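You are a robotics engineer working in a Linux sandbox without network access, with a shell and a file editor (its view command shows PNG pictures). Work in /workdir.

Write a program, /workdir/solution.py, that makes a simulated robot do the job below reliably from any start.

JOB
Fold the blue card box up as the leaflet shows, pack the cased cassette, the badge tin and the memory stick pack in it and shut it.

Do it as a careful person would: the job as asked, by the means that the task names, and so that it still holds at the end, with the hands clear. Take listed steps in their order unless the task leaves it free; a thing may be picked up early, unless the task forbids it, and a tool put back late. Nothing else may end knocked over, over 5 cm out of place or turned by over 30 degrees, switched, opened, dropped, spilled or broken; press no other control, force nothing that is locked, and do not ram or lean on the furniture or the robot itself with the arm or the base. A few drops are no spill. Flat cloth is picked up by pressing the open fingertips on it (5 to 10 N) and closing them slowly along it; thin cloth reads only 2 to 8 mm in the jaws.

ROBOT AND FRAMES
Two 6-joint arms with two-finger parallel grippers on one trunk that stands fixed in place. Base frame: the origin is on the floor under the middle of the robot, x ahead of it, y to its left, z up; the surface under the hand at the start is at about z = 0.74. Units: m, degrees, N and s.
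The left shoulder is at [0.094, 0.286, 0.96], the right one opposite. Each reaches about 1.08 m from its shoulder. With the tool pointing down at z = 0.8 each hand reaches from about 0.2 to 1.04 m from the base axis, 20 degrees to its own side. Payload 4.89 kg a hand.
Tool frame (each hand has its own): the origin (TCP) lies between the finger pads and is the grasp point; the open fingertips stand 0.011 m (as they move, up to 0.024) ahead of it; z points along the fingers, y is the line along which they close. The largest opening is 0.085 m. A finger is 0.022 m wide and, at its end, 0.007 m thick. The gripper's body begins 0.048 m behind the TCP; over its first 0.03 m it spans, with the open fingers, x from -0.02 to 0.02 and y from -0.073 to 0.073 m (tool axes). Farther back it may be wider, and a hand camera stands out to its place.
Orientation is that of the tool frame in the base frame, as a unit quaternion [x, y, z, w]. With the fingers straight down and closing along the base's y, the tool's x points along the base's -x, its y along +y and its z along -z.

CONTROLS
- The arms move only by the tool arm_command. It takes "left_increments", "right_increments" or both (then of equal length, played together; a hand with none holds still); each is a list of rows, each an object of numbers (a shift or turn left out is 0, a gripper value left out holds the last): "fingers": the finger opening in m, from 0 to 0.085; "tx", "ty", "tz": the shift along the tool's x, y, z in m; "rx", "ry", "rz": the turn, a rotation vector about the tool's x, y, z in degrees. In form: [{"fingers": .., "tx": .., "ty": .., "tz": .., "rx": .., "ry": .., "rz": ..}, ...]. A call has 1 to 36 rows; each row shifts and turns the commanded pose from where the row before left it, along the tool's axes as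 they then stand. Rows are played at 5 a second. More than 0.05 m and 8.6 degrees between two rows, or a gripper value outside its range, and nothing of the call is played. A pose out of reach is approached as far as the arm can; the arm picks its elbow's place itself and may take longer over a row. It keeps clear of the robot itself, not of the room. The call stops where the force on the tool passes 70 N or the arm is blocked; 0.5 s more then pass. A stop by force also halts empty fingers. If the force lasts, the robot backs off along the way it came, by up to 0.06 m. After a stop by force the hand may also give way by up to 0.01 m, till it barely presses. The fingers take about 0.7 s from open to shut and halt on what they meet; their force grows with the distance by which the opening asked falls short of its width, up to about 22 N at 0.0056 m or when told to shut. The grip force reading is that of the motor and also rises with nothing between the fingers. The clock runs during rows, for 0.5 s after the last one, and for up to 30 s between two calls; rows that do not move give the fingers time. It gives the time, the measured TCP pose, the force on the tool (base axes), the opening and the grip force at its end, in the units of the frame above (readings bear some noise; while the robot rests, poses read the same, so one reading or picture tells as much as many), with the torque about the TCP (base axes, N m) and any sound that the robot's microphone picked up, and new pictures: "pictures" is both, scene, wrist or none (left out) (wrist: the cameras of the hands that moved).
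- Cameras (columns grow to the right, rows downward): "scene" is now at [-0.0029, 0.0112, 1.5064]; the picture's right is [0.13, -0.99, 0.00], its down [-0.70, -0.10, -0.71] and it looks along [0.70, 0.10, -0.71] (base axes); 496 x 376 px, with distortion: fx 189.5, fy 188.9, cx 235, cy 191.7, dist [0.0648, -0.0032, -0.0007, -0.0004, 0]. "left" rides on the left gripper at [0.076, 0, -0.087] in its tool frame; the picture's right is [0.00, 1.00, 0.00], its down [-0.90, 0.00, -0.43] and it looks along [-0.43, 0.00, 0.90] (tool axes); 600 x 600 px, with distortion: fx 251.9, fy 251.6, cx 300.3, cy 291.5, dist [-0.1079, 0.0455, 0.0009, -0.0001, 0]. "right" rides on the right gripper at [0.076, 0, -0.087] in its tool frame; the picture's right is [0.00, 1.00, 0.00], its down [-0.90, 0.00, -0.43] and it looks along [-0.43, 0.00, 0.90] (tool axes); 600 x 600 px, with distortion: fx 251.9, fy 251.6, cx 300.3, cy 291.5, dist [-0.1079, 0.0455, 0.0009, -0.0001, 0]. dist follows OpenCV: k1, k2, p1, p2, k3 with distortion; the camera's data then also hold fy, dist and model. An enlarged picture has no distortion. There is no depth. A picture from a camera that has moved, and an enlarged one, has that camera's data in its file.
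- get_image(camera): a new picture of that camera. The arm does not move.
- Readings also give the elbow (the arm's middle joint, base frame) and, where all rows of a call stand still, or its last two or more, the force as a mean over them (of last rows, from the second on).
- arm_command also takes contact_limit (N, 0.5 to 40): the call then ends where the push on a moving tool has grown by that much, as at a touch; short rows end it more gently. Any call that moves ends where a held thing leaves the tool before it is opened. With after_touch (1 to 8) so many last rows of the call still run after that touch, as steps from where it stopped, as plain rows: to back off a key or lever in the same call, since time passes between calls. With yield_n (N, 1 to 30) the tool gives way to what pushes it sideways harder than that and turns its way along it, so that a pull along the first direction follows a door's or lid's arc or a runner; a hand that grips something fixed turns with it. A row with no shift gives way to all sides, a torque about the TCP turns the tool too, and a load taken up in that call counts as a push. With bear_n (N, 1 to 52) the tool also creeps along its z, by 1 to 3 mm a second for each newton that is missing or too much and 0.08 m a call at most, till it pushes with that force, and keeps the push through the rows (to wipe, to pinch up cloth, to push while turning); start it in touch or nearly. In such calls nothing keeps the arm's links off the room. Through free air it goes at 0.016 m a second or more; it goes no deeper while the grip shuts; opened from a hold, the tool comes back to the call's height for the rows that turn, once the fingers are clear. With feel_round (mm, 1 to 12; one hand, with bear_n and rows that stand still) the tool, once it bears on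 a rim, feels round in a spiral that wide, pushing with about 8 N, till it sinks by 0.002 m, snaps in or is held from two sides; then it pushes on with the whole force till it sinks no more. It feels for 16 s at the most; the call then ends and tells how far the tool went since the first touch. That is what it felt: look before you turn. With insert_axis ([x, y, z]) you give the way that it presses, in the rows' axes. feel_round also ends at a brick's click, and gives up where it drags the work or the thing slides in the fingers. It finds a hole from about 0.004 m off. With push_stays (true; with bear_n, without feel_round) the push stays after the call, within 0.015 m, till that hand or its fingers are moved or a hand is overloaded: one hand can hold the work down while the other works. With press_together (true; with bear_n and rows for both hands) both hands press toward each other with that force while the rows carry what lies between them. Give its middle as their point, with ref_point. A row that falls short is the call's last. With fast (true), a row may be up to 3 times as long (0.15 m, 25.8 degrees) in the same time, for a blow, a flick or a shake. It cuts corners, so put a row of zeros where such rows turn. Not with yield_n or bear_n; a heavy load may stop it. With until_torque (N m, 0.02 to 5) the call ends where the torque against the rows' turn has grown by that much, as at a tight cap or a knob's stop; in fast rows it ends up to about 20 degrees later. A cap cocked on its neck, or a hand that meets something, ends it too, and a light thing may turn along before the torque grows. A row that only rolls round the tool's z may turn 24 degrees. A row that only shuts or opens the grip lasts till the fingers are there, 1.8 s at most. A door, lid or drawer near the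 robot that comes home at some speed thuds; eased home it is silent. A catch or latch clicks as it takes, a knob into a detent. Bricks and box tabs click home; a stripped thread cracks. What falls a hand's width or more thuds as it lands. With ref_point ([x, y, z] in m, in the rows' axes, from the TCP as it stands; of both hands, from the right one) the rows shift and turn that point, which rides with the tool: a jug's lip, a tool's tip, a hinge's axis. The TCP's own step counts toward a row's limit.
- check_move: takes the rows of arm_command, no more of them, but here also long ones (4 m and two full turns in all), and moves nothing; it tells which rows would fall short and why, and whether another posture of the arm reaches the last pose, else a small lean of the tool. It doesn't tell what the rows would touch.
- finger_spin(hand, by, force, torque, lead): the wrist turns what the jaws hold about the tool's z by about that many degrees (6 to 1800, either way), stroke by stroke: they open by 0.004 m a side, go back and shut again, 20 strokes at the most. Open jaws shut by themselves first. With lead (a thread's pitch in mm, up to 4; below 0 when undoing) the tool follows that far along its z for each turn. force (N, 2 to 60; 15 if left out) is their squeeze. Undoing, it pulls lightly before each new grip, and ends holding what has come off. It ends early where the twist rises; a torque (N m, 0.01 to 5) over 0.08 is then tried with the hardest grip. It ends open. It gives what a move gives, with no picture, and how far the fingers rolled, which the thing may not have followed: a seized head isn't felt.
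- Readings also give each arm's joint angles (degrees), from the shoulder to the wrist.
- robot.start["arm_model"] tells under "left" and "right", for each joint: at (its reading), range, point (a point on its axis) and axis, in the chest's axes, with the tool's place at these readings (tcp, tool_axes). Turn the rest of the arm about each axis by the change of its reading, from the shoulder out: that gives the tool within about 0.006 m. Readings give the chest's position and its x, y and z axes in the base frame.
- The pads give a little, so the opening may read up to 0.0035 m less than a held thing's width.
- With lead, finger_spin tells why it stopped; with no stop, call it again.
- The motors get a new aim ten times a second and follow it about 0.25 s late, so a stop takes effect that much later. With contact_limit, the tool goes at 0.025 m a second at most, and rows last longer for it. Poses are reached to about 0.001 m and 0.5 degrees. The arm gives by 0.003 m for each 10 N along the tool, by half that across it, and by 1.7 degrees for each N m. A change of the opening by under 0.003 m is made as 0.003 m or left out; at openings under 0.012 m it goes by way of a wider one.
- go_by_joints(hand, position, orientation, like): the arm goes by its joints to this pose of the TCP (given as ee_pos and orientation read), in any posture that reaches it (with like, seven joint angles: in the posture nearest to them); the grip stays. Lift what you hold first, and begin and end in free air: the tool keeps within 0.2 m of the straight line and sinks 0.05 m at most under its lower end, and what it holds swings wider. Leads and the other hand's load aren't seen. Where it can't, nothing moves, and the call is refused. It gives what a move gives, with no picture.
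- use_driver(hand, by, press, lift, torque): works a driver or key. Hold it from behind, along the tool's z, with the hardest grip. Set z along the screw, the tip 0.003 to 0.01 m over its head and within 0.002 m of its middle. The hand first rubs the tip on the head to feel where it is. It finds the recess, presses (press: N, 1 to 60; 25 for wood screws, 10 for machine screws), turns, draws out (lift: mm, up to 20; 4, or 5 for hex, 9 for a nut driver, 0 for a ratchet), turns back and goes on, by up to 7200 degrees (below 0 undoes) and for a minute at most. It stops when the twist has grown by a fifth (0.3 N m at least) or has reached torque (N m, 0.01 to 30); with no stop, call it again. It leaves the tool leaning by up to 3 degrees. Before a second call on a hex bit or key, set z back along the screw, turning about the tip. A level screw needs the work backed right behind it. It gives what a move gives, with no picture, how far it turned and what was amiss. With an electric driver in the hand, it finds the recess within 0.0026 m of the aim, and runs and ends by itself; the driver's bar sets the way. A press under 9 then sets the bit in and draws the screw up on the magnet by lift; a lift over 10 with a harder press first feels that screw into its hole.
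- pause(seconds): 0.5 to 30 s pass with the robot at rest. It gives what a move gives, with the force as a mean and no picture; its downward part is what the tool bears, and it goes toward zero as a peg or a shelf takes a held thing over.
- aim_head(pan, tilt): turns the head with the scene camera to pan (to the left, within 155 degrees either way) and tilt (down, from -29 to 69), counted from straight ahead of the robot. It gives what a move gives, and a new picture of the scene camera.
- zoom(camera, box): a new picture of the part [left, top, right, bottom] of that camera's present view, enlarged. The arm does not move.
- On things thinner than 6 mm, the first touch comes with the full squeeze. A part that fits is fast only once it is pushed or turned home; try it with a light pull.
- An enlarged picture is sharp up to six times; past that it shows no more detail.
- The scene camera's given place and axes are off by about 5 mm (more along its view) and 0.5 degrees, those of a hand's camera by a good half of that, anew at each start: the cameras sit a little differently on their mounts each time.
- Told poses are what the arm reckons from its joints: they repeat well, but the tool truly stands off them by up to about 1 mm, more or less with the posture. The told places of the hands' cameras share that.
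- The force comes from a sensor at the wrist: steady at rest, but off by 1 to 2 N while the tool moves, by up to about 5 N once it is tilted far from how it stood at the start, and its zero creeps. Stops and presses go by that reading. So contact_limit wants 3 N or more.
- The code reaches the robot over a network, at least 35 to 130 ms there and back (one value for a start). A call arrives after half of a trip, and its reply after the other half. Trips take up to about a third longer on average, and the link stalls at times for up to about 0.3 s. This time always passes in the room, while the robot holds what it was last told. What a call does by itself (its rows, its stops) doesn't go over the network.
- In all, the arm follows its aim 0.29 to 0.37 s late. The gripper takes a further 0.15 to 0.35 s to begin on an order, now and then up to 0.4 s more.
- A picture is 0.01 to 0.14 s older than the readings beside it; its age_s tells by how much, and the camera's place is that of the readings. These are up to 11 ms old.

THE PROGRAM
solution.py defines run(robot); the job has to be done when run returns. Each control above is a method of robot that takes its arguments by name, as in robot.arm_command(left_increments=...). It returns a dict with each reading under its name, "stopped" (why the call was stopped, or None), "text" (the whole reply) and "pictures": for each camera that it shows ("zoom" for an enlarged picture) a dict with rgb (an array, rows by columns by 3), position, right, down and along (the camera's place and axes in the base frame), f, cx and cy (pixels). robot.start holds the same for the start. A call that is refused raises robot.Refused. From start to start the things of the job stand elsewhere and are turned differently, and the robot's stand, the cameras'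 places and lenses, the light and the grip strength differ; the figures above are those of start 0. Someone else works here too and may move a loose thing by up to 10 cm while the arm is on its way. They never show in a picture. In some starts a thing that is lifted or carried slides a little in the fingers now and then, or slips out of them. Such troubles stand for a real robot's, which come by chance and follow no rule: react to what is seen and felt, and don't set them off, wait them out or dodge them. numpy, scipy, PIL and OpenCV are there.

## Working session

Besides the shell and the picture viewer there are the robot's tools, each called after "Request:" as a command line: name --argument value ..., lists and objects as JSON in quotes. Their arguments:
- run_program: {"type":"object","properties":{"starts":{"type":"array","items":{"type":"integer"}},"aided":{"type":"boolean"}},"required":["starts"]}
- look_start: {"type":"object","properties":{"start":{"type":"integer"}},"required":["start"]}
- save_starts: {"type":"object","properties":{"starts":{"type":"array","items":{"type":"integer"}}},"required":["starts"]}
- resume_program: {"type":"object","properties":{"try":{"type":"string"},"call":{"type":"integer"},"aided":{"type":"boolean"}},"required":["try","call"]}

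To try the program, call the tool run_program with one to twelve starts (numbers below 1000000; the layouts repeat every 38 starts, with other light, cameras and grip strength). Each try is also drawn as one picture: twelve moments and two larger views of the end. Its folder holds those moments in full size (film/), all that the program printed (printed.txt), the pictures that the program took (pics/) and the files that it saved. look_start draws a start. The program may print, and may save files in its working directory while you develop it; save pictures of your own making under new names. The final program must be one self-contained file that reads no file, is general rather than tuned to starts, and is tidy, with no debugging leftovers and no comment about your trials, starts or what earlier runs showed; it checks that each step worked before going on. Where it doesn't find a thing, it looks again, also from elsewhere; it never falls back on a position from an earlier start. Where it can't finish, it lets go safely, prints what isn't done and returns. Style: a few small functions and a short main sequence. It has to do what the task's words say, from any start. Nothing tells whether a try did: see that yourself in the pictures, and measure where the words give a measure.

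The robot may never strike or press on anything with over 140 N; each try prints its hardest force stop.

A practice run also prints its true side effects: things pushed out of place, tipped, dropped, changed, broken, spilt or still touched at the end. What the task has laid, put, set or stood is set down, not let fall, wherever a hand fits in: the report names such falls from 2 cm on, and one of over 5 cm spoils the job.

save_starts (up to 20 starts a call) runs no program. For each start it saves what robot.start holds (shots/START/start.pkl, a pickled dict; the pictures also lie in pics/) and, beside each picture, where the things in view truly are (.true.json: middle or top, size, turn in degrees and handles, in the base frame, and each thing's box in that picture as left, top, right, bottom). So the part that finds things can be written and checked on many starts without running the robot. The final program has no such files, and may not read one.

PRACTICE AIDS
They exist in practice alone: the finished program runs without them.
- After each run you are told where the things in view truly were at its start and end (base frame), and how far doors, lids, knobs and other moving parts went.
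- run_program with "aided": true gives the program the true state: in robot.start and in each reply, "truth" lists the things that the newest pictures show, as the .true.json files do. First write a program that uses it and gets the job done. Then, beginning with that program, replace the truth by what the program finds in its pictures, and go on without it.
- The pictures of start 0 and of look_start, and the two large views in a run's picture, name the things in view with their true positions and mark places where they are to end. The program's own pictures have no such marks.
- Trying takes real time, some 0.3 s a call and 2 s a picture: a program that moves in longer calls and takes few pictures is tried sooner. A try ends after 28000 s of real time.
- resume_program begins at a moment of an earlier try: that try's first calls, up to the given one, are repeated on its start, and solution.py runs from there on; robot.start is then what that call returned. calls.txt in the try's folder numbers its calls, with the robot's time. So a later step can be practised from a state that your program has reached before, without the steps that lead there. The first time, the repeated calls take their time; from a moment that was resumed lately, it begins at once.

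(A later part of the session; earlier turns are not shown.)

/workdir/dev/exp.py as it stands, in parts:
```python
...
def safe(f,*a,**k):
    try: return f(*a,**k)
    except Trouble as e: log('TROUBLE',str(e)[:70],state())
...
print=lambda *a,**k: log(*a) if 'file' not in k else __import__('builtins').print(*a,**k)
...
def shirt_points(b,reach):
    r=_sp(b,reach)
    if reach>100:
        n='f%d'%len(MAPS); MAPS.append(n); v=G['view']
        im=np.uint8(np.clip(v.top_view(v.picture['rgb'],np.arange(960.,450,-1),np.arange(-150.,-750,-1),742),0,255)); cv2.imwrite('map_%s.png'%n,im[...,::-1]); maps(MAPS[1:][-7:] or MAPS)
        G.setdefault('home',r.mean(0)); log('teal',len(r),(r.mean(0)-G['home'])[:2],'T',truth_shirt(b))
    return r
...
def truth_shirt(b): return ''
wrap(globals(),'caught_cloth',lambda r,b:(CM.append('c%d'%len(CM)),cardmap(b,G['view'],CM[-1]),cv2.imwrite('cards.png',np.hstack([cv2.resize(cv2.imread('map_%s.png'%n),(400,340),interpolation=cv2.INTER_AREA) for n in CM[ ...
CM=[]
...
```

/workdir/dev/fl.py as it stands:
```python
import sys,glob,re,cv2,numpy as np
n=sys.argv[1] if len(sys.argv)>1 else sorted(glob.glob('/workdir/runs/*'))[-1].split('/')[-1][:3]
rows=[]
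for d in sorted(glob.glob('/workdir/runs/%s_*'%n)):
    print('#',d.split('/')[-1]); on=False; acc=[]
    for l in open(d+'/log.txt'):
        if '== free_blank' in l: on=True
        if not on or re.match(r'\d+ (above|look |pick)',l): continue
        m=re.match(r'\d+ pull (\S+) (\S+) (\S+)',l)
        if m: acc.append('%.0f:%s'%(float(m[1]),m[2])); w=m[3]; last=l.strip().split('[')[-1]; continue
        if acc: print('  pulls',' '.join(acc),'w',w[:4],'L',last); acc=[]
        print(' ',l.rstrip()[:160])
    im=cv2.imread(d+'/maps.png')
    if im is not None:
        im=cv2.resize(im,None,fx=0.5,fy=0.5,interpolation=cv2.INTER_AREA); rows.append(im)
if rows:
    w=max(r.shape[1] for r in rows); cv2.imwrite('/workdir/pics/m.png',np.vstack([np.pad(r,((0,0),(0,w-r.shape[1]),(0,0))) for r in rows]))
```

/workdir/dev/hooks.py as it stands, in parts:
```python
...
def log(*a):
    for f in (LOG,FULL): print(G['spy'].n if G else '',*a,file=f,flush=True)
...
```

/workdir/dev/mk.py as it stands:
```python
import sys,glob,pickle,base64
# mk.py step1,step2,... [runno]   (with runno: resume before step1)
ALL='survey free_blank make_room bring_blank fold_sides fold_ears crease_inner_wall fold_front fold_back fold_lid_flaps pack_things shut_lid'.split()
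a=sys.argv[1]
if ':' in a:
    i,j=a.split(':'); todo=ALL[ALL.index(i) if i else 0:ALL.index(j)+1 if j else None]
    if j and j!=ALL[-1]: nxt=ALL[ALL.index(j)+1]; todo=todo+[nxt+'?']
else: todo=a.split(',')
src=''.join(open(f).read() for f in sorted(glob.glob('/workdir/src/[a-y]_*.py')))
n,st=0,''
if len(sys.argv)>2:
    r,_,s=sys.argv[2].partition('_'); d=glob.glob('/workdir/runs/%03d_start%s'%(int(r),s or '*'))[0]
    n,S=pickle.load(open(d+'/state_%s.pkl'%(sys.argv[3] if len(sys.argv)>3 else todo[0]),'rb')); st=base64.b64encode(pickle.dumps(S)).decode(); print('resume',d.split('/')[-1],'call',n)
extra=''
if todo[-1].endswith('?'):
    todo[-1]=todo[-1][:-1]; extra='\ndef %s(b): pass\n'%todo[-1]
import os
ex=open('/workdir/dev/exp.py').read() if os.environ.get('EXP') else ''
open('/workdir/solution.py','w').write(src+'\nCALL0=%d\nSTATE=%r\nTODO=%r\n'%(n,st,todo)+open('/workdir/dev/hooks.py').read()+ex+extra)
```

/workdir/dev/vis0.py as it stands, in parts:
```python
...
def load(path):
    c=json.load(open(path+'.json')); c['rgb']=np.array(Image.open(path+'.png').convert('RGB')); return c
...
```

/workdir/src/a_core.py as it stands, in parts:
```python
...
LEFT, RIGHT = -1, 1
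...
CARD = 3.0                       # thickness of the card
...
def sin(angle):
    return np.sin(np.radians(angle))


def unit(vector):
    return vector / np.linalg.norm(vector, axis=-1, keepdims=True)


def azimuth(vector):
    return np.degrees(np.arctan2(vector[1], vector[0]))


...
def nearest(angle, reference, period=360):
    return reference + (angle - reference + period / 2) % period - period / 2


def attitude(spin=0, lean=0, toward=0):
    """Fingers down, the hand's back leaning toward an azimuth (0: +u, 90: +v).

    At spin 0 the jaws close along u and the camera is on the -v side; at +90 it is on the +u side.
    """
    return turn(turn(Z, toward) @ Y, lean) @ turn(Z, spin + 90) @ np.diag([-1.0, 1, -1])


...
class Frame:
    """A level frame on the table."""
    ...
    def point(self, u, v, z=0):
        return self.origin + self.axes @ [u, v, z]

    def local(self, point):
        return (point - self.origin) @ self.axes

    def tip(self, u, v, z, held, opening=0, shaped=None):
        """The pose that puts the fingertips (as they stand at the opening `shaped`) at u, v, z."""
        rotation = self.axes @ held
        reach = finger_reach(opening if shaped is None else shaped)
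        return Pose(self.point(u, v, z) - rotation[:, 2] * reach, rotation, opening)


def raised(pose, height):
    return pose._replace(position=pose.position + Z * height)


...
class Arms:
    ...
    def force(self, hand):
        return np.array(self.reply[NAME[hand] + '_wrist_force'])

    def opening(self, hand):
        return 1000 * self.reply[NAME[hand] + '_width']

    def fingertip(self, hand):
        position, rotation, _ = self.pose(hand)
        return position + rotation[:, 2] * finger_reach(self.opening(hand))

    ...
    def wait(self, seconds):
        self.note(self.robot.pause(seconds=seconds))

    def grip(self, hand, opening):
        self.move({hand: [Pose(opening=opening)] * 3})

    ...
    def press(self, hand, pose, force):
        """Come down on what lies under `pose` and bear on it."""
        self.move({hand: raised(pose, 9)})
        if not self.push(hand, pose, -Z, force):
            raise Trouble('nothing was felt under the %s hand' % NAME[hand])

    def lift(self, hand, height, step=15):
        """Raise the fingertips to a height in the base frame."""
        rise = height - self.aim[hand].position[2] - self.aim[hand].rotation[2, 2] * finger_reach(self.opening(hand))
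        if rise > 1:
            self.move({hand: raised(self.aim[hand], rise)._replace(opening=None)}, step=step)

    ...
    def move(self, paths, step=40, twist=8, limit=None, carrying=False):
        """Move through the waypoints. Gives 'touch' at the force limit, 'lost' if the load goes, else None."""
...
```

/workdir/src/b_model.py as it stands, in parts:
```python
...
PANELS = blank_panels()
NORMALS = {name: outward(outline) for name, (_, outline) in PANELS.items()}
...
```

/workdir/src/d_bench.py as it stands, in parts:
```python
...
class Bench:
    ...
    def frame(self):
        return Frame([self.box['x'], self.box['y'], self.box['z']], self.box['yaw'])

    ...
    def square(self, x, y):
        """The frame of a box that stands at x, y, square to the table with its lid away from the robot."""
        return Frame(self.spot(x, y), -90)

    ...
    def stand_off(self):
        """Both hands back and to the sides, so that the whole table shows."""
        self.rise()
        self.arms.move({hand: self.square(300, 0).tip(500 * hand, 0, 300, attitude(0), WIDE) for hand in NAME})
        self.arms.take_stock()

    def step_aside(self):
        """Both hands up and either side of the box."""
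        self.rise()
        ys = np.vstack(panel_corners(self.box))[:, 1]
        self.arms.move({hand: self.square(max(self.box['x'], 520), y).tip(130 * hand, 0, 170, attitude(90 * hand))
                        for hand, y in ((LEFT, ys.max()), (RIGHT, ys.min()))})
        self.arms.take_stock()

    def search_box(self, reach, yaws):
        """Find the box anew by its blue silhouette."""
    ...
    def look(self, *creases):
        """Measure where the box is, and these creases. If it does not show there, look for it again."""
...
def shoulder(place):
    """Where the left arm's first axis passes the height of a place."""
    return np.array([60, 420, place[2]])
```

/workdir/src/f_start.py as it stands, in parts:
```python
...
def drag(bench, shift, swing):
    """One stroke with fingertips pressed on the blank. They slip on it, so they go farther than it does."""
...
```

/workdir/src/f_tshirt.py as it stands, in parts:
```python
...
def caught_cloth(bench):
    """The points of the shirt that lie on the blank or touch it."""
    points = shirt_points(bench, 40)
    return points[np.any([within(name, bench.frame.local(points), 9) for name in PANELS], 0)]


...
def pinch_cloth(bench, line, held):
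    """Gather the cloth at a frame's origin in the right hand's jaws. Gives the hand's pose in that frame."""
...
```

Request:
run_program --starts '[47,51]' --aided true

```text
start 47: the program ran to its end; ended at 269 s after 141 calls; force stops 0; side effects: merch tee was pushed out of place; picture: runs/090_start47/film.png
truly, at the start (base frame, m): blue card box middle [0.646, -0.172, 0.742], turned 162.0 degrees; cased cassette middle [0.687, 0.114, 0.775], turned -18.0 degrees; blue card box inside top [0.645, -0.174, 0.744], turned 162.0 degrees; badge tin middle [0.476, 0.132, 0.749], turned -93.0 degrees; memory stick pack middle [0.803, 0.103, 0.748], turned 52.0 degrees; cover nut middle [0.654, 0.39, 0.855], turned -90.0 degrees; head cover middle [0.654, 0.39, 0.827], turned -90.0 degrees; tape echo mix knob middle [0.6, 0.306, 0.778], turned to 135.0 degrees (shut 0.0, open 270.0); tape echo repeat knob middle [0.6, 0.348, 0.778], turned to 135.0 degrees (shut 0.0, open 270.0); tape echo middle [0.689, 0.39, 0.8], turned -90.0 degrees; tape echo time knob middle [0.6, 0.39, 0.778], turned to 135.0 degrees (shut 0.0, open 270.0); blue card box left lid wing middle [0.687, -0.393, 0.743], turned to -0.0 degrees (shut 90.0, open 0.0); teal t-shirt middle [0.674, -0.508, 0.767], its own corners (two of the hem, then the upper outer ends) [[0.62, -0.531, 0.746], [0.646, -0.484, 0.742], [0.684, -0.541, 0.741], [0.672, -0.361, 0.748]], the middle of its top edge [0.715, -0.47, 0.742], 20% lying open; blue card box lid middle [0.585, -0.356, 0.743], turned to -0.0 degrees (shut 90.0, open 0.0); blue card box left back ear middle [0.727, -0.303, 0.743], turned to -0.0 degrees (shut 90.0, open 0.0); blue card box back wall middle [0.614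, -0.266, 0.743], turned to 0.1 degrees (shut 90.0, open 0.0)
truly, at the end (base frame, m): blue card box middle [0.786, -0.191, 0.743], turned 180.0 degrees; cased cassette middle [0.687, 0.114, 0.775], turned -18.0 degrees; blue card box inside top [0.786, -0.193, 0.745], turned 180.0 degrees; badge tin middle [0.476, 0.132, 0.749], turned -93.0 degrees; memory stick pack middle [0.803, 0.103, 0.748], turned 52.0 degrees; cover nut middle [0.654, 0.39, 0.855], turned -90.0 degrees; cracked pinch roller middle [0.59, 0.58, 0.747], turned -90.0 degrees; head cover middle [0.654, 0.39, 0.827], turned -90.0 degrees; tape echo repeat knob middle [0.6, 0.348, 0.778], turned to 135.0 degrees (shut 0.0, open 270.0); tape echo mix knob middle [0.6, 0.306, 0.778], turned to 135.0 degrees (shut 0.0, open 270.0)
truly, parts that move: tape echo mix knob turns from 0 (shut) to 270 (open) degrees: 135 at the start, 135 to 135 on the way, 135 at the end; tape echo repeat knob turns from 0 (shut) to 270 (open) degrees: 135 at the start, 135 to 135 on the way, 135 at the end; tape echo time knob turns from 0 (shut) to 270 (open) degrees: 135 at the start, 135 to 135 on the way, 135 at the end; blue card box left lid wing turns from 90 (shut) to 0 (open) degrees: -0 at the start, -9.8 to 1.8 on the way, 0.8 at the end; blue card box lid turns from 90 (shut) to 0 (open) degrees: -0 at the start, -1.2 to 0.6 on the way, 0.6 at the end; blue card box left back ear turns from 90 (shut) to 0 (open) degrees: -0 at the start, -0 to 1.4 on the way, 0.5 at the end; blue card box back wall turns from 90 (shut) to 0 (open) degrees: 0.1 at the start, -0.5 to 0.8 on the way, 0.2 at the end; blue card box right lid wing turns from 90 (shut) to 0 (open) degrees: -0 at the start, -0.3 to 2.2 on the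 way, 1.4 at the end

start 51: the program ran to its end; ended at 448 s after 241 calls; force stops 0; side effects: none; picture: runs/090_start51/film.png
truly, at the start (base frame, m): blue card box middle [0.71, -0.218, 0.742], turned 168.0 degrees; cased cassette middle [0.746, 0.009, 0.775], turned 5.0 degrees; blue card box inside top [0.71, -0.22, 0.743], turned 168.0 degrees; badge tin middle [0.646, 0.147, 0.749], turned -53.0 degrees; memory stick pack middle [0.881, 0.025, 0.748], turned -119.0 degrees; blue card box back wall middle [0.69, -0.315, 0.742], turned to 0.4 degrees (shut 90.0, open 0.0); blue card box right back ear middle [0.574, -0.291, 0.742], turned to -0.0 degrees (shut 90.0, open 0.0); cover nut middle [0.704, 0.34, 0.855], turned -90.0 degrees; blue card box lid middle [0.671, -0.408, 0.743], turned to 0.3 degrees (shut 90.0, open 0.0); blue card box right side middle [0.593, -0.194, 0.742], turned to -0.0 degrees (shut 90.0, open 0.0); blue card box right lid wing middle [0.563, -0.388, 0.743], turned to -0.0 degrees (shut 90.0, open 0.0); tape echo mix knob middle [0.65, 0.256, 0.778], turned to 135.0 degrees (shut 0.0, open 270.0); head cover middle [0.704, 0.34, 0.827], turned -90.0 degrees; tape echo repeat knob middle [0.65, 0.298, 0.778], turned to 135.0 degrees (shut 0.0, open 270.0); blue card box left back ear middle [0.806, -0.339, 0.742], turned to -0.0 degrees (shut 90.0, open 0.0); tape echo time knob middle [0.65, 0.34, 0.778], turned to 135.0 degrees (shut 0.0, open 270.0)
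truly, at the end (base frame, m): blue card box middle [0.726, -0.226, 0.742], turned 164.0 degrees; cased cassette middle [0.74, 0.073, 0.775], turned 3.0 degrees; blue card box inside top [0.726, -0.227, 0.743], turned 164.0 degrees; badge tin middle [0.646, 0.147, 0.749], turned -53.0 degrees; memory stick pack middle [0.893, 0.049, 0.748], turned -133.0 degrees; blue card box right lid wing middle [0.567, -0.384, 0.747], turned to 0.6 degrees (shut 90.0, open 0.0)
truly, parts that move: blue card box back wall turns from 90 (shut) to 0 (open) degrees: 0.4 at the start, -0.7 to 1.4 on the way, 1.2 at the end; blue card box right back ear turns from 90 (shut) to 0 (open) degrees: -0 at the start, -0 to 0.5 on the way, 0.4 at the end; blue card box lid turns from 90 (shut) to 0 (open) degrees: 0.3 at the start, -0.4 to 1.8 on the way, 1 at the end; blue card box right side turns from 90 (shut) to 0 (open) degrees: -0 at the start, -0 to 3 on the way, 1.2 at the end; blue card box right lid wing turns from 90 (shut) to 0 (open) degrees: -0 at the start, -0.9 to 3.4 on the way, 0.6 at the end; tape echo mix knob turns from 0 (shut) to 270 (open) degrees: 135 at the start, 135 to 135 on the way, 135 at the end; tape echo repeat knob turns from 0 (shut) to 270 (open) degrees: 135 at the start, 135 to 135 on the way, 135 at the end; blue card box left back ear turns from 90 (shut) to 0 (open) degrees: -0 at the start, -0 to 0.4 on the way, 0.3 at the end
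```

```bash
cd /workdir; python3 dev/fl.py | grep -v "^ *\(File\|~\|\^\|$\)" | cut -c1-260; python3 - <<'EOF'
import cv2,numpy as np,glob
n=sorted(glob.glob('/workdir/runs/*'))[-1].split('/')[-1][:3]
rows=[cv2.imread(p) for p in sorted(glob.glob('/workdir/runs/%s_*/cards.png'%n))]
w=max(r.shape[1] for r in rows); cv2.imwrite('/workdir/pics/m.png',np.vstack([np.pad(r,((0,0),(0,w-r.shape[1]),(0,0))) for r in rows]))
EOF
```

```text
# 090_start47
  23 == free_blank t=46
  25 caught 821 [-88.5 239.2]
  25 look* 645.3,-172.3,-198.4 T(646,-172,162,0)
  26 teal 4450 [0. 0.] T
  27 caught 824 [-88.1 239.4]
  27 look* 645.3,-172.3,-198.4 T(646,-172,162,0)
  27 creases [(array([-38.9, 265.5]), 49, array([107.7, 238.5]), 884), (array([-93.3, 174.8]), 84, array([-66.3, 108. ]), 943)]
  28 teal 4460 [-0.3  0.3] T
  31 drag [-20.3  51.1] 0
  38 caught 793 [-88.  243.8]
  38 look* 632.5,-131.7,-195.4 T(633,-132,165,0)
  38 creases [(array([-37.3, 265.5]), 50, array([107.7, 238.5]), 855), (array([-93.3, 181.4]), 78, array([-66.3, 108. ]), 907)]
  pulls 6:5 12:7 18:9 24:10 30:8 36:10 42:10 48:10 54:10 60:10 66:12 72:15 78:17 84:20 90:25 96:26 102:23 108:26 114:29 120:32 w 9.9 L 12. -5. 41.]
  70   NOTE right hand out of reach, approached as far as the arm can: row 1 (row 1: the arm can't take that pose from this posture; short by 0.0 m and 4.0 degree
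  79 caught 384 [-98.2 247.3]
  79 look* 636.4,-135.5,-193.8 T(637,-136,166,2)
  79 creases [(array([-70.8, 265.5]), 17, array([107.7, 238.5]), 867), (array([-93.3, 196.7]), 62, array([-66.3, 108. ]), 914)]
  pulls 6:0 12:0 18:0 w 0.0 L 2. 0. 3.]
  103 caught 494 [-93.7 248.5]
  103 look* 756.0,-133.4,-192.4 T(756,-134,167,1)
  103 creases [(array([-59.8, 265.5]), 28, array([107.7, 238.5]), 934)]
  pulls 6:1 12:1 18:1 24:1 30:2 w 0.0 L -6.  8. 44.]
  129 LOOK FAILED 0.45 792.0,-189.4,-180.4 T(786,-191,180,1)
  133 LOOK FAILED 0.44 792.0,-189.4,-180.0 T(786,-191,180,1)
  137 LOOK FAILED 0.44 792.0,-189.4,-180.0 T(786,-191,180,1)
  141 LOOK FAILED 0.45 792.0,-189.4,-180.0 T(786,-191,180,1)
  141 FAILED Traceback (most recent call last):
      try: st(b)
      find_dragged(bench)
      bench.look()
      raise Trouble('the box is not to be seen in the shape that it should have')
  <run_path>.Trouble: the box is not to be seen in the shape that it should have
  141 FAILED in free_blank Trouble('the box is not to be seen in the shape that it should have')
# 090_start51
  23 == free_blank t=44
  25 caught 1033 [-53.8 260. ]
  25 look* 710.6,-218.6,-191.9 T(710,-218,168,0)
  26 teal 4474 [0. 0.] T
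  27 caught 1026 [-53.6 259.9]
  27 look* 710.6,-218.6,-191.9 T(710,-218,168,0)
  27 creases [(array([  3. , 265.5]), 91, array([107.7, 238.5]), 984)]
  28 teal 4466 [-0. -0.] T
  31 drag [-19.1  51.6] 0
  38 caught 961 [-49.8 262.7]
  38 look* 700.9,-181.4,-189.8 T(700,-181,170,0)
  38 creases [(array([  1.8, 265.5]), 90, array([107.7, 238.5]), 956)]
  pulls 6:3 12:5 18:5 24:7 30:8 36:10 42:13 48:13 54:12 60:13 66:14 72:14 78:14 84:14 90:13 96:15 102:13 108:15 114:16 120:18 126:18 132:21 138:23 144:24 150:29 156:32 162:31 w 7.7 L 14. -3. 43.]
  77   NOTE right hand out of reach, approached as far as the arm can: row 1 (row 1: the arm can't take that pose from this posture; short by 0.0 m and 3.0 degree
  86 caught 467 [-72.5 262.6]
  86 look* 699.1,-183.7,-182.3 T(698,-183,178,0)
  86 creases [(array([-50.6, 265.5]), 37, array([107.7, 238.5]), 987)]
  pulls 6:-10 12:-3 18:6 24:13 30:19 36:24 42:24 48:33 54:34 60:21 66:29 72:33 78:33 84:31 90:1 w 4.0 L 11.  2. 33.]
  124 caught 148 [-64.3 294.8]
  124 look* 753.9,-229.2,-176.1 T(767,-248,-173,0)
  124 creases []
  125 teal 3896 [122.4 -29.2] T
  128 drag [-16.9  52.3] 0
  135 caught 640 [-48.4 283.1]
  135 look* 765.1,-239.0,-174.5 T(764,-238,-174,0)
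  135 creases []
  136 teal 4211 [122.5 -25.2] T
  137   NOTE left hand out of reach, approached as far as the arm can: row 23 (row 23: joint 3 at its end (1 is at the shoulder); short by 0.017 m and 2.0 degrees
  139 drag [-15.9  52.7] 0
  146 caught 679 [-46.  282.4]
  146 look* 759.3,-219.8,-174.9 T(758,-219,-175,0)
  146 creases []
  147 teal 4513 [117.6 -11.7] T
  150 drag [-17.8  52. ] 0
  157 caught 533 [-54.5 281.9]
  157 look* 750.1,-185.0,-175.7 T(749,-184,-176,0)
  157 creases []
  158 teal 4807 [113.5  11.2] T
  161   STOP stopped in row 3 (left hand): the held thing left the tool; the commanded pose is now the
  162 drag [-16.1  52.6] 0
  169 caught 367 [-72.6 273.6]
  169 look* 740.8,-147.7,-176.5 T(739,-147,-176,0)
  169 creases []
  170 teal 4957 [111.3  39.2] T
  173 drag [-10.8  53.9] 0
  180 caught 372 [-72.7 271.9]
  180 look* 737.5,-130.5,-177.6 T(736,-130,-178,0)
  180 creases [(array([-58.7, 265.5]), 29, array([107.7, 238.5]), 983)]
  pulls 6:-8 12:4 18:11 24:15 30:17 36:15 42:11 48:15 54:16 60:8 66:9 72:11 78:14 84:17 90:23 96:28 102:34 w 7.7 L 16. -2. 39.]
  211   NOTE right hand out of reach, approached as far as the arm can: row 1 (row 1: the arm is stretched; short by 0.0 m and 3.0 degrees)
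  214   NOTE right hand out of reach, approached as far as the arm can: row 3 (row 3: joint 3 at its end (1 is at the shoulder); short by 0.022 m and 0.0 degrees)
  221 teal 4531 [158.   72.8] T
  231 teal 3862 [72.1 11.8] T
  241 teal 3673 [-2.7 -4. ] T
  241 FAILED Traceback (most recent call last):
      try: st(b)
      raise Trouble('the shirt does not come off the blank')
  <run_path>.Trouble: the shirt does not come off the blank
  241 FAILED in free_blank Trouble('the shirt does not come off the blank')
```

View /workdir/pics/m.png

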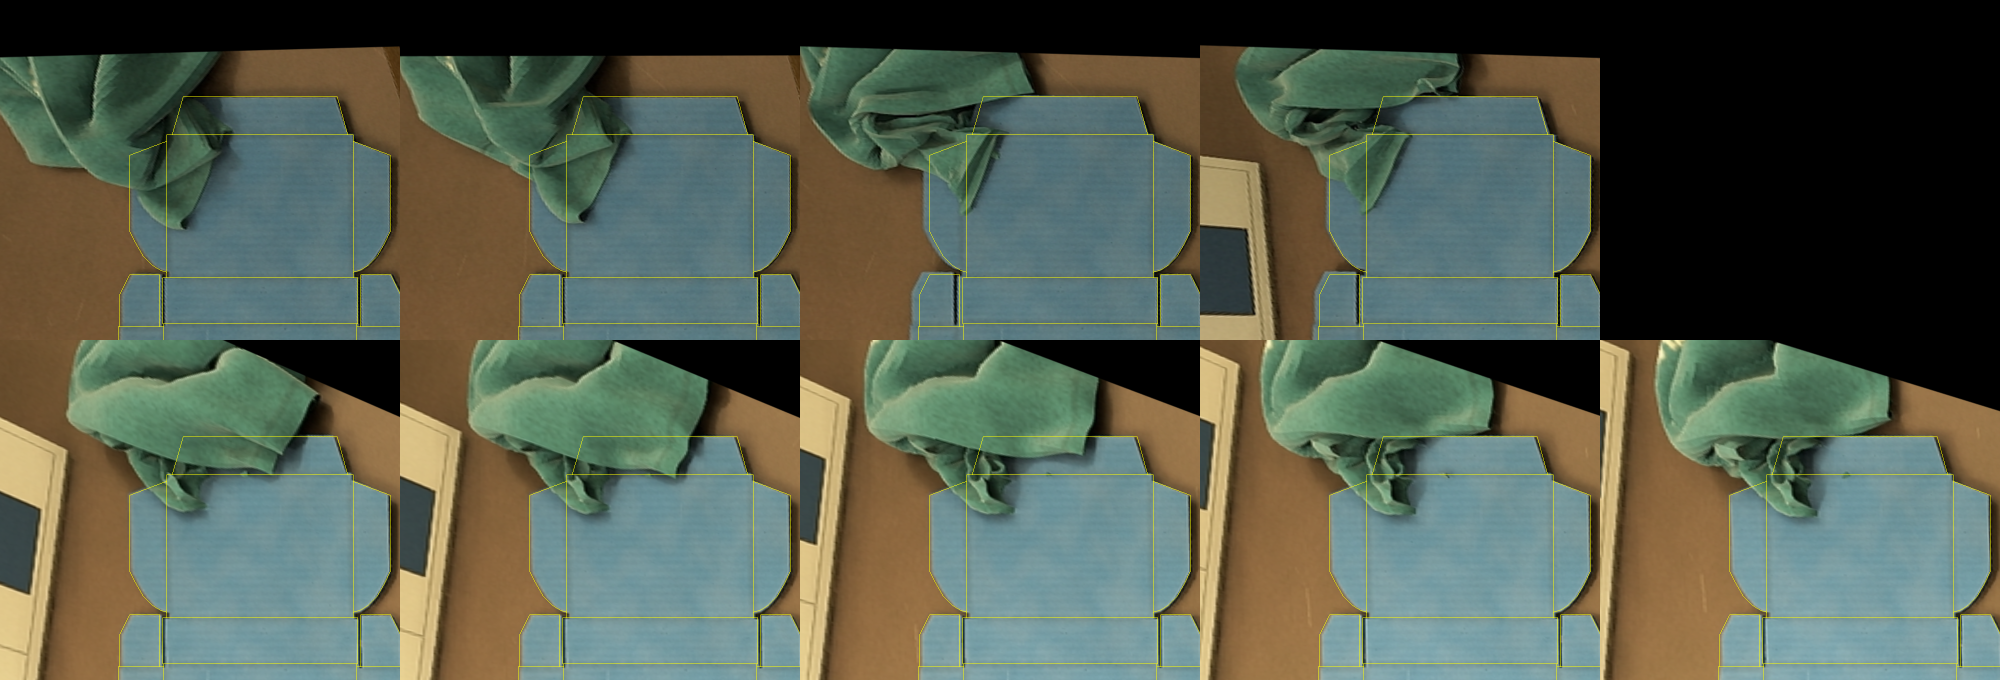

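Request:
save_starts --starts '[85,123,89,127]'

```text
shots/85: start.pkl, pics/000_scene.true.json, pics/000_right.true.json, pics/000_left.true.json
shots/123: start.pkl, pics/000_scene.true.json, pics/000_right.true.json, pics/000_left.true.json
shots/89: start.pkl, pics/000_scene.true.json, pics/000_right.true.json, pics/000_left.true.json
shots/127: start.pkl, pics/000_scene.true.json, pics/000_right.true.json, pics/000_left.true.json
```

```bash
cd /workdir; ls shots | tr '\n' ' '; grep -n "^8[0-9] \|^9[0-9] " runs/090_start47/full.txt | cut -c1-170 | head -30; nproc
```

```text
0 1 10 11 12 123 127 13 14 15 16 17 18 19 2 3 38 39 4 40 41 42 43 44 45 46 47 48 49 5 50 51 52 53 54 55 56 57 6 7 8 85 89 9 103:80 slide_out:983 L[108,238,98]F[-1,-1,0]w0 R[240,435,300]F[-1,0,-1]w85 
104:81 press:149 L[109,238,16]F[-2,-2,0]w0 R[240,434,300]F[-1,0,-1]w85 
105:82 push:144 L[109,238,7]F[2,-4,20]w0 R[241,434,300]F[-1,-0,-0]w85 
106:83 push:144 L[109,238,7]F[5,-6,34]w0 R[241,434,301]F[-1,0,-1]w85 
107:84 push:144 L[109,238,6]F[7,-10,42]w0 R[241,434,301]F[-1,0,-0]w85 
108:85 push:144 L[109,238,6]F[8,-10,45]w0 R[241,434,301]F[-1,0,-0]w85 
109:86 pinch_cloth:971 L[109,238,7]F[7,-8,45]w0 R[-92,265,89]F[-0,0,0]w70 
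110:87 pinch_cloth:972 L[109,239,7]F[-0,-2,3]w0 R[-94,265,10]F[1,-0,1]w70 touch
111:88 pinch_cloth:973 L[109,238,7]F[-2,-1,3]w0 R[-93,266,5]F[-1,0,1]w0 
112:89 grip:134 L[109,238,7]F[-2,-1,3]w0 R[-93,266,5]F[-1,0,1]w0 
113:90 pinch_cloth:975 L[109,238,7]F[-2,-1,3]w0 R[-92,265,8]F[-1,0,-1]w0 
114:91 slide_out:988 L[109,238,7]F[-2,-1,3]w0 R[-98,265,8]F[-0,0,0]w0 
115:91 pull 6.0 0 0.0 [2. 1. 3.]
116:92 slide_out:988 L[109,238,7]F[-2,-1,4]w0 R[-104,266,9]F[0,1,-1]w0 
117:92 pull 12.0 0 0.0 [2. 1. 4.]
118:93 slide_out:988 L[109,238,7]F[-2,-1,3]w0 R[-110,265,8]F[-0,0,-1]w0 
119:93 pull 18.0 0 0.0 [2. 0. 3.]
120:94 grip:134 L[109,238,7]F[-2,-1,3]w0 R[-110,265,12]F[-0,1,-1]w50 
121:95 slide_out:994 L[108,238,15]F[-1,-1,-0]w0 R[-110,265,12]F[0,0,-1]w50 
122:96 lift:157 L[108,238,119]F[-1,-2,-0]w0 R[-110,265,12]F[-0,0,-1]w50 
123:97 lift:157 L[108,238,119]F[-1,-1,-0]w0 R[-110,266,120]F[-0,-0,-1]w50 
124:98 step_aside:617 L[76,-310,170]F[0,-0,0]w0 R[-107,430,170]F[-0,-0,-1]w0 
2
```

```bash
cd /workdir; python3 - <<'EOF'
import pickle
fx={s:round(pickle.load(open('shots/%d/start.pkl'%s,'rb'))['pictures']['scene']['f'],1) for s in (47,85,123,51,89,127)}
print(fx)
var={fx[47]:'A',fx[85]:'B',fx[123]:'C',fx[51]:'A',fx[89]:'B',fx[127]:'C'}
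assert len(var)==6
open('dev/exp.py','w').write(open('dev/exp_fast.py').read()+'VAR=%r\n'%var+'''
def crease_line(b,name,exit_index):
    F=b.frame; ends=[F.point(u,v) for u,v,_ in PANELS[name][1][:2]]
    outer=ends[exit_index]; inner=ends[1-exit_index]
    line=Frame(inner,azimuth(outer-inner)); return line,np.linalg.norm(outer-inner),line.point(-8,0)+30*F.axes@NORMALS[name][0]
def hold_at(b,p,force):
    hold=b.square(*p[:2]).tip(0,0,CARD+5,attitude(-90,35,200)); b.arms.move({LEFT:raised(hold,90)}); b.arms.press(LEFT,hold,force); return hold
def scrape(b,name,idx,start,lean,force):
    arms=b.arms; line,length,p=crease_line(b,name,idx); way=line.axes[:,0]
    if np.linalg.norm(p-shoulder(p))>1000: return log('unreachable',name)
    hold=hold_at(b,p,42)
    held=attitude(nearest(0,-45-line.yaw,180),lean,180)
    at=lambda u,z:line.tip(u,0,z+7*sin(lean),held,0)
    arms.move({RIGHT:[at(start,160),at(start,70)]}); zero=arms.force(RIGHT)
    arms.move({RIGHT:at(start,CARD+3)},step=5,limit=8)
    z=line.local(arms.fingertip(RIGHT))[2]-7*sin(lean); out=[]
    for k in range(3):
        z-=(force-(arms.force(RIGHT)-zero)[2])/3.3; z=max(z,-12); arms.move({RIGHT:at(start,z)},step=3)
    for u in np.arange(start+10,length+45,10):
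        safe(arms.move,{RIGHT:at(u,z)},step=3); f=arms.force(RIGHT)-zero
        out.append('%.0f:%.0f/%.0f'%(u-length,-f@way,f[2]))
        z=np.clip(z+(f[2]-force)/6,-12,15)
        if np.linalg.norm(f)>60 or arms.force(LEFT)[2]<15: break
    log('scrape',name,*out,'L',arms.force(LEFT))
    arms.lift(RIGHT,860,8); arms.move({LEFT:raised(hold,8)},step=3)
def strokes(b,name,idx,start,opening):
    arms=b.arms; line,length,p=crease_line(b,name,idx); way=line.axes[:,0]
    if np.linalg.norm(p-shoulder(p))>1000: return log('unreachable',name)
    hold=hold_at(b,p,46)
    jaws=pinch_cloth(b,Frame(line.point(start,0),line.yaw),attitude(nearest(0,-45-line.yaw,180),8,0)); out=[]; u=0; held=0
    while u<length-start+70 and held<6:
        T=-arms.force(RIGHT)@way
        if T>27: arms.wait(4); held+=1; out.append('w%.0f'%(-arms.force(RIGHT)@way)); 
        if -arms.force(RIGHT)@way<32: u+=7; safe(arms.move,{RIGHT:jaws(u,0,8)},step=3); out.append('%.0f:%.0f'%(u,-arms.force(RIGHT)@way))
        if arms.force(LEFT)[2]<15 or arms.opening(RIGHT)<0.7: break
    log('stroke',name,*out,'w',arms.opening(RIGHT),'L',arms.force(LEFT))
    arms.move({RIGHT:jaws(max(u-60,0),0,10)},step=6); arms.grip(RIGHT,60); arms.lift(RIGHT,860,8); arms.move({LEFT:raised(hold,8)},step=3)
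def again(b):
    b.step_aside(); b.search_box(130,b.box['yaw']+np.arange(-30,31,2)); b.look(); b.stand_off(); return caught_cloth(b)
def exp(b):
    v=VAR[round(b.robot.start['pictures']['scene']['f'],1)]; log('variant',v)
    b.stand_off(); c=caught_cloth(b); deep=b.frame.local(c)[:,0].mean()<-70
    way=unit(c.mean(0)-shirt_points(b,400).mean(0)); drag(b,55*way,0); c=again(b)
    for k in range(3):
        name,idx=('left wing',1) if deep and k==0 else ('flap',0)
        if deep and k==2: name,idx='left wing',1
        line,length,_=crease_line(b,name,idx)
        if v in 'AB': scrape(b,name,idx,(20 if name!='flap' else 90 if deep else 55),*((20,18) if v=='A' else (0,30)))
        else:
            a,x,_=line.local(c).T; a=a[(np.abs(x)<9)&(a<length)]
            if not len(a): continue
            strokes(b,name,idx,a.min()+15,60)
        c=again(b)
    drag(b,55*way,0); again(b); shirt_points(b,400)
''')
EOF
sed -i 's/CM\[1:\]\[-5:\]/CM[1:][-5:]/' dev/exp.py
python3 - <<'EOF'
src=''.join(open(f).read() for f in sorted(__import__('glob').glob('/workdir/src/[a-z]_*.py')))
exec(src); print(PANELS['flap'][1][:2],PANELS['left wing'][1][:2],NORMALS['flap'][0],NORMALS['left wing'][0])
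EOF
EXP=1 python3 dev/mk.py survey,exp; cat > dev/fc.sh <<'EOF'
cd /workdir; n=$(ls runs | tail -1 | cut -c1-3); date
for d in runs/${n}_*; do echo "# $d"; sed -n '/== exp\|== free_blank/,$p' $d/log.txt | grep -v "^[0-9]* \(above\|look \|pick\|teal\)\|^ \|^$\|NOTE\|held thing" | cut -c1-330; done
python3 - <<'EOP'
import cv2,numpy as np,glob
n=sorted(glob.glob('/workdir/runs/*'))[-1].split('/')[-1][:3]
rows=[cv2.imread(p)[:250] for p in sorted(glob.glob('/workdir/runs/%s_*/cards.png'%n))]
w=max(r.shape[1] for r in rows); cv2.imwrite('/workdir/pics/m.png',np.vstack([np.pad(r,((0,0),(0,w-r.shape[1]),(0,0))) for r in rows]))
EOP
EOF
```

```text
{47: 205.2, 85: 189.2, 123: 188.3, 51: 239.1, 89: 255.3, 127: 193.6}
[[-87.7 265.5   1.5]
 [ 87.7 265.5   1.5]] [[-93.3 128.    1.5]
 [-93.3 259.    1.5]] [ 0. -1.  0.] [1. 0. 0.]
```

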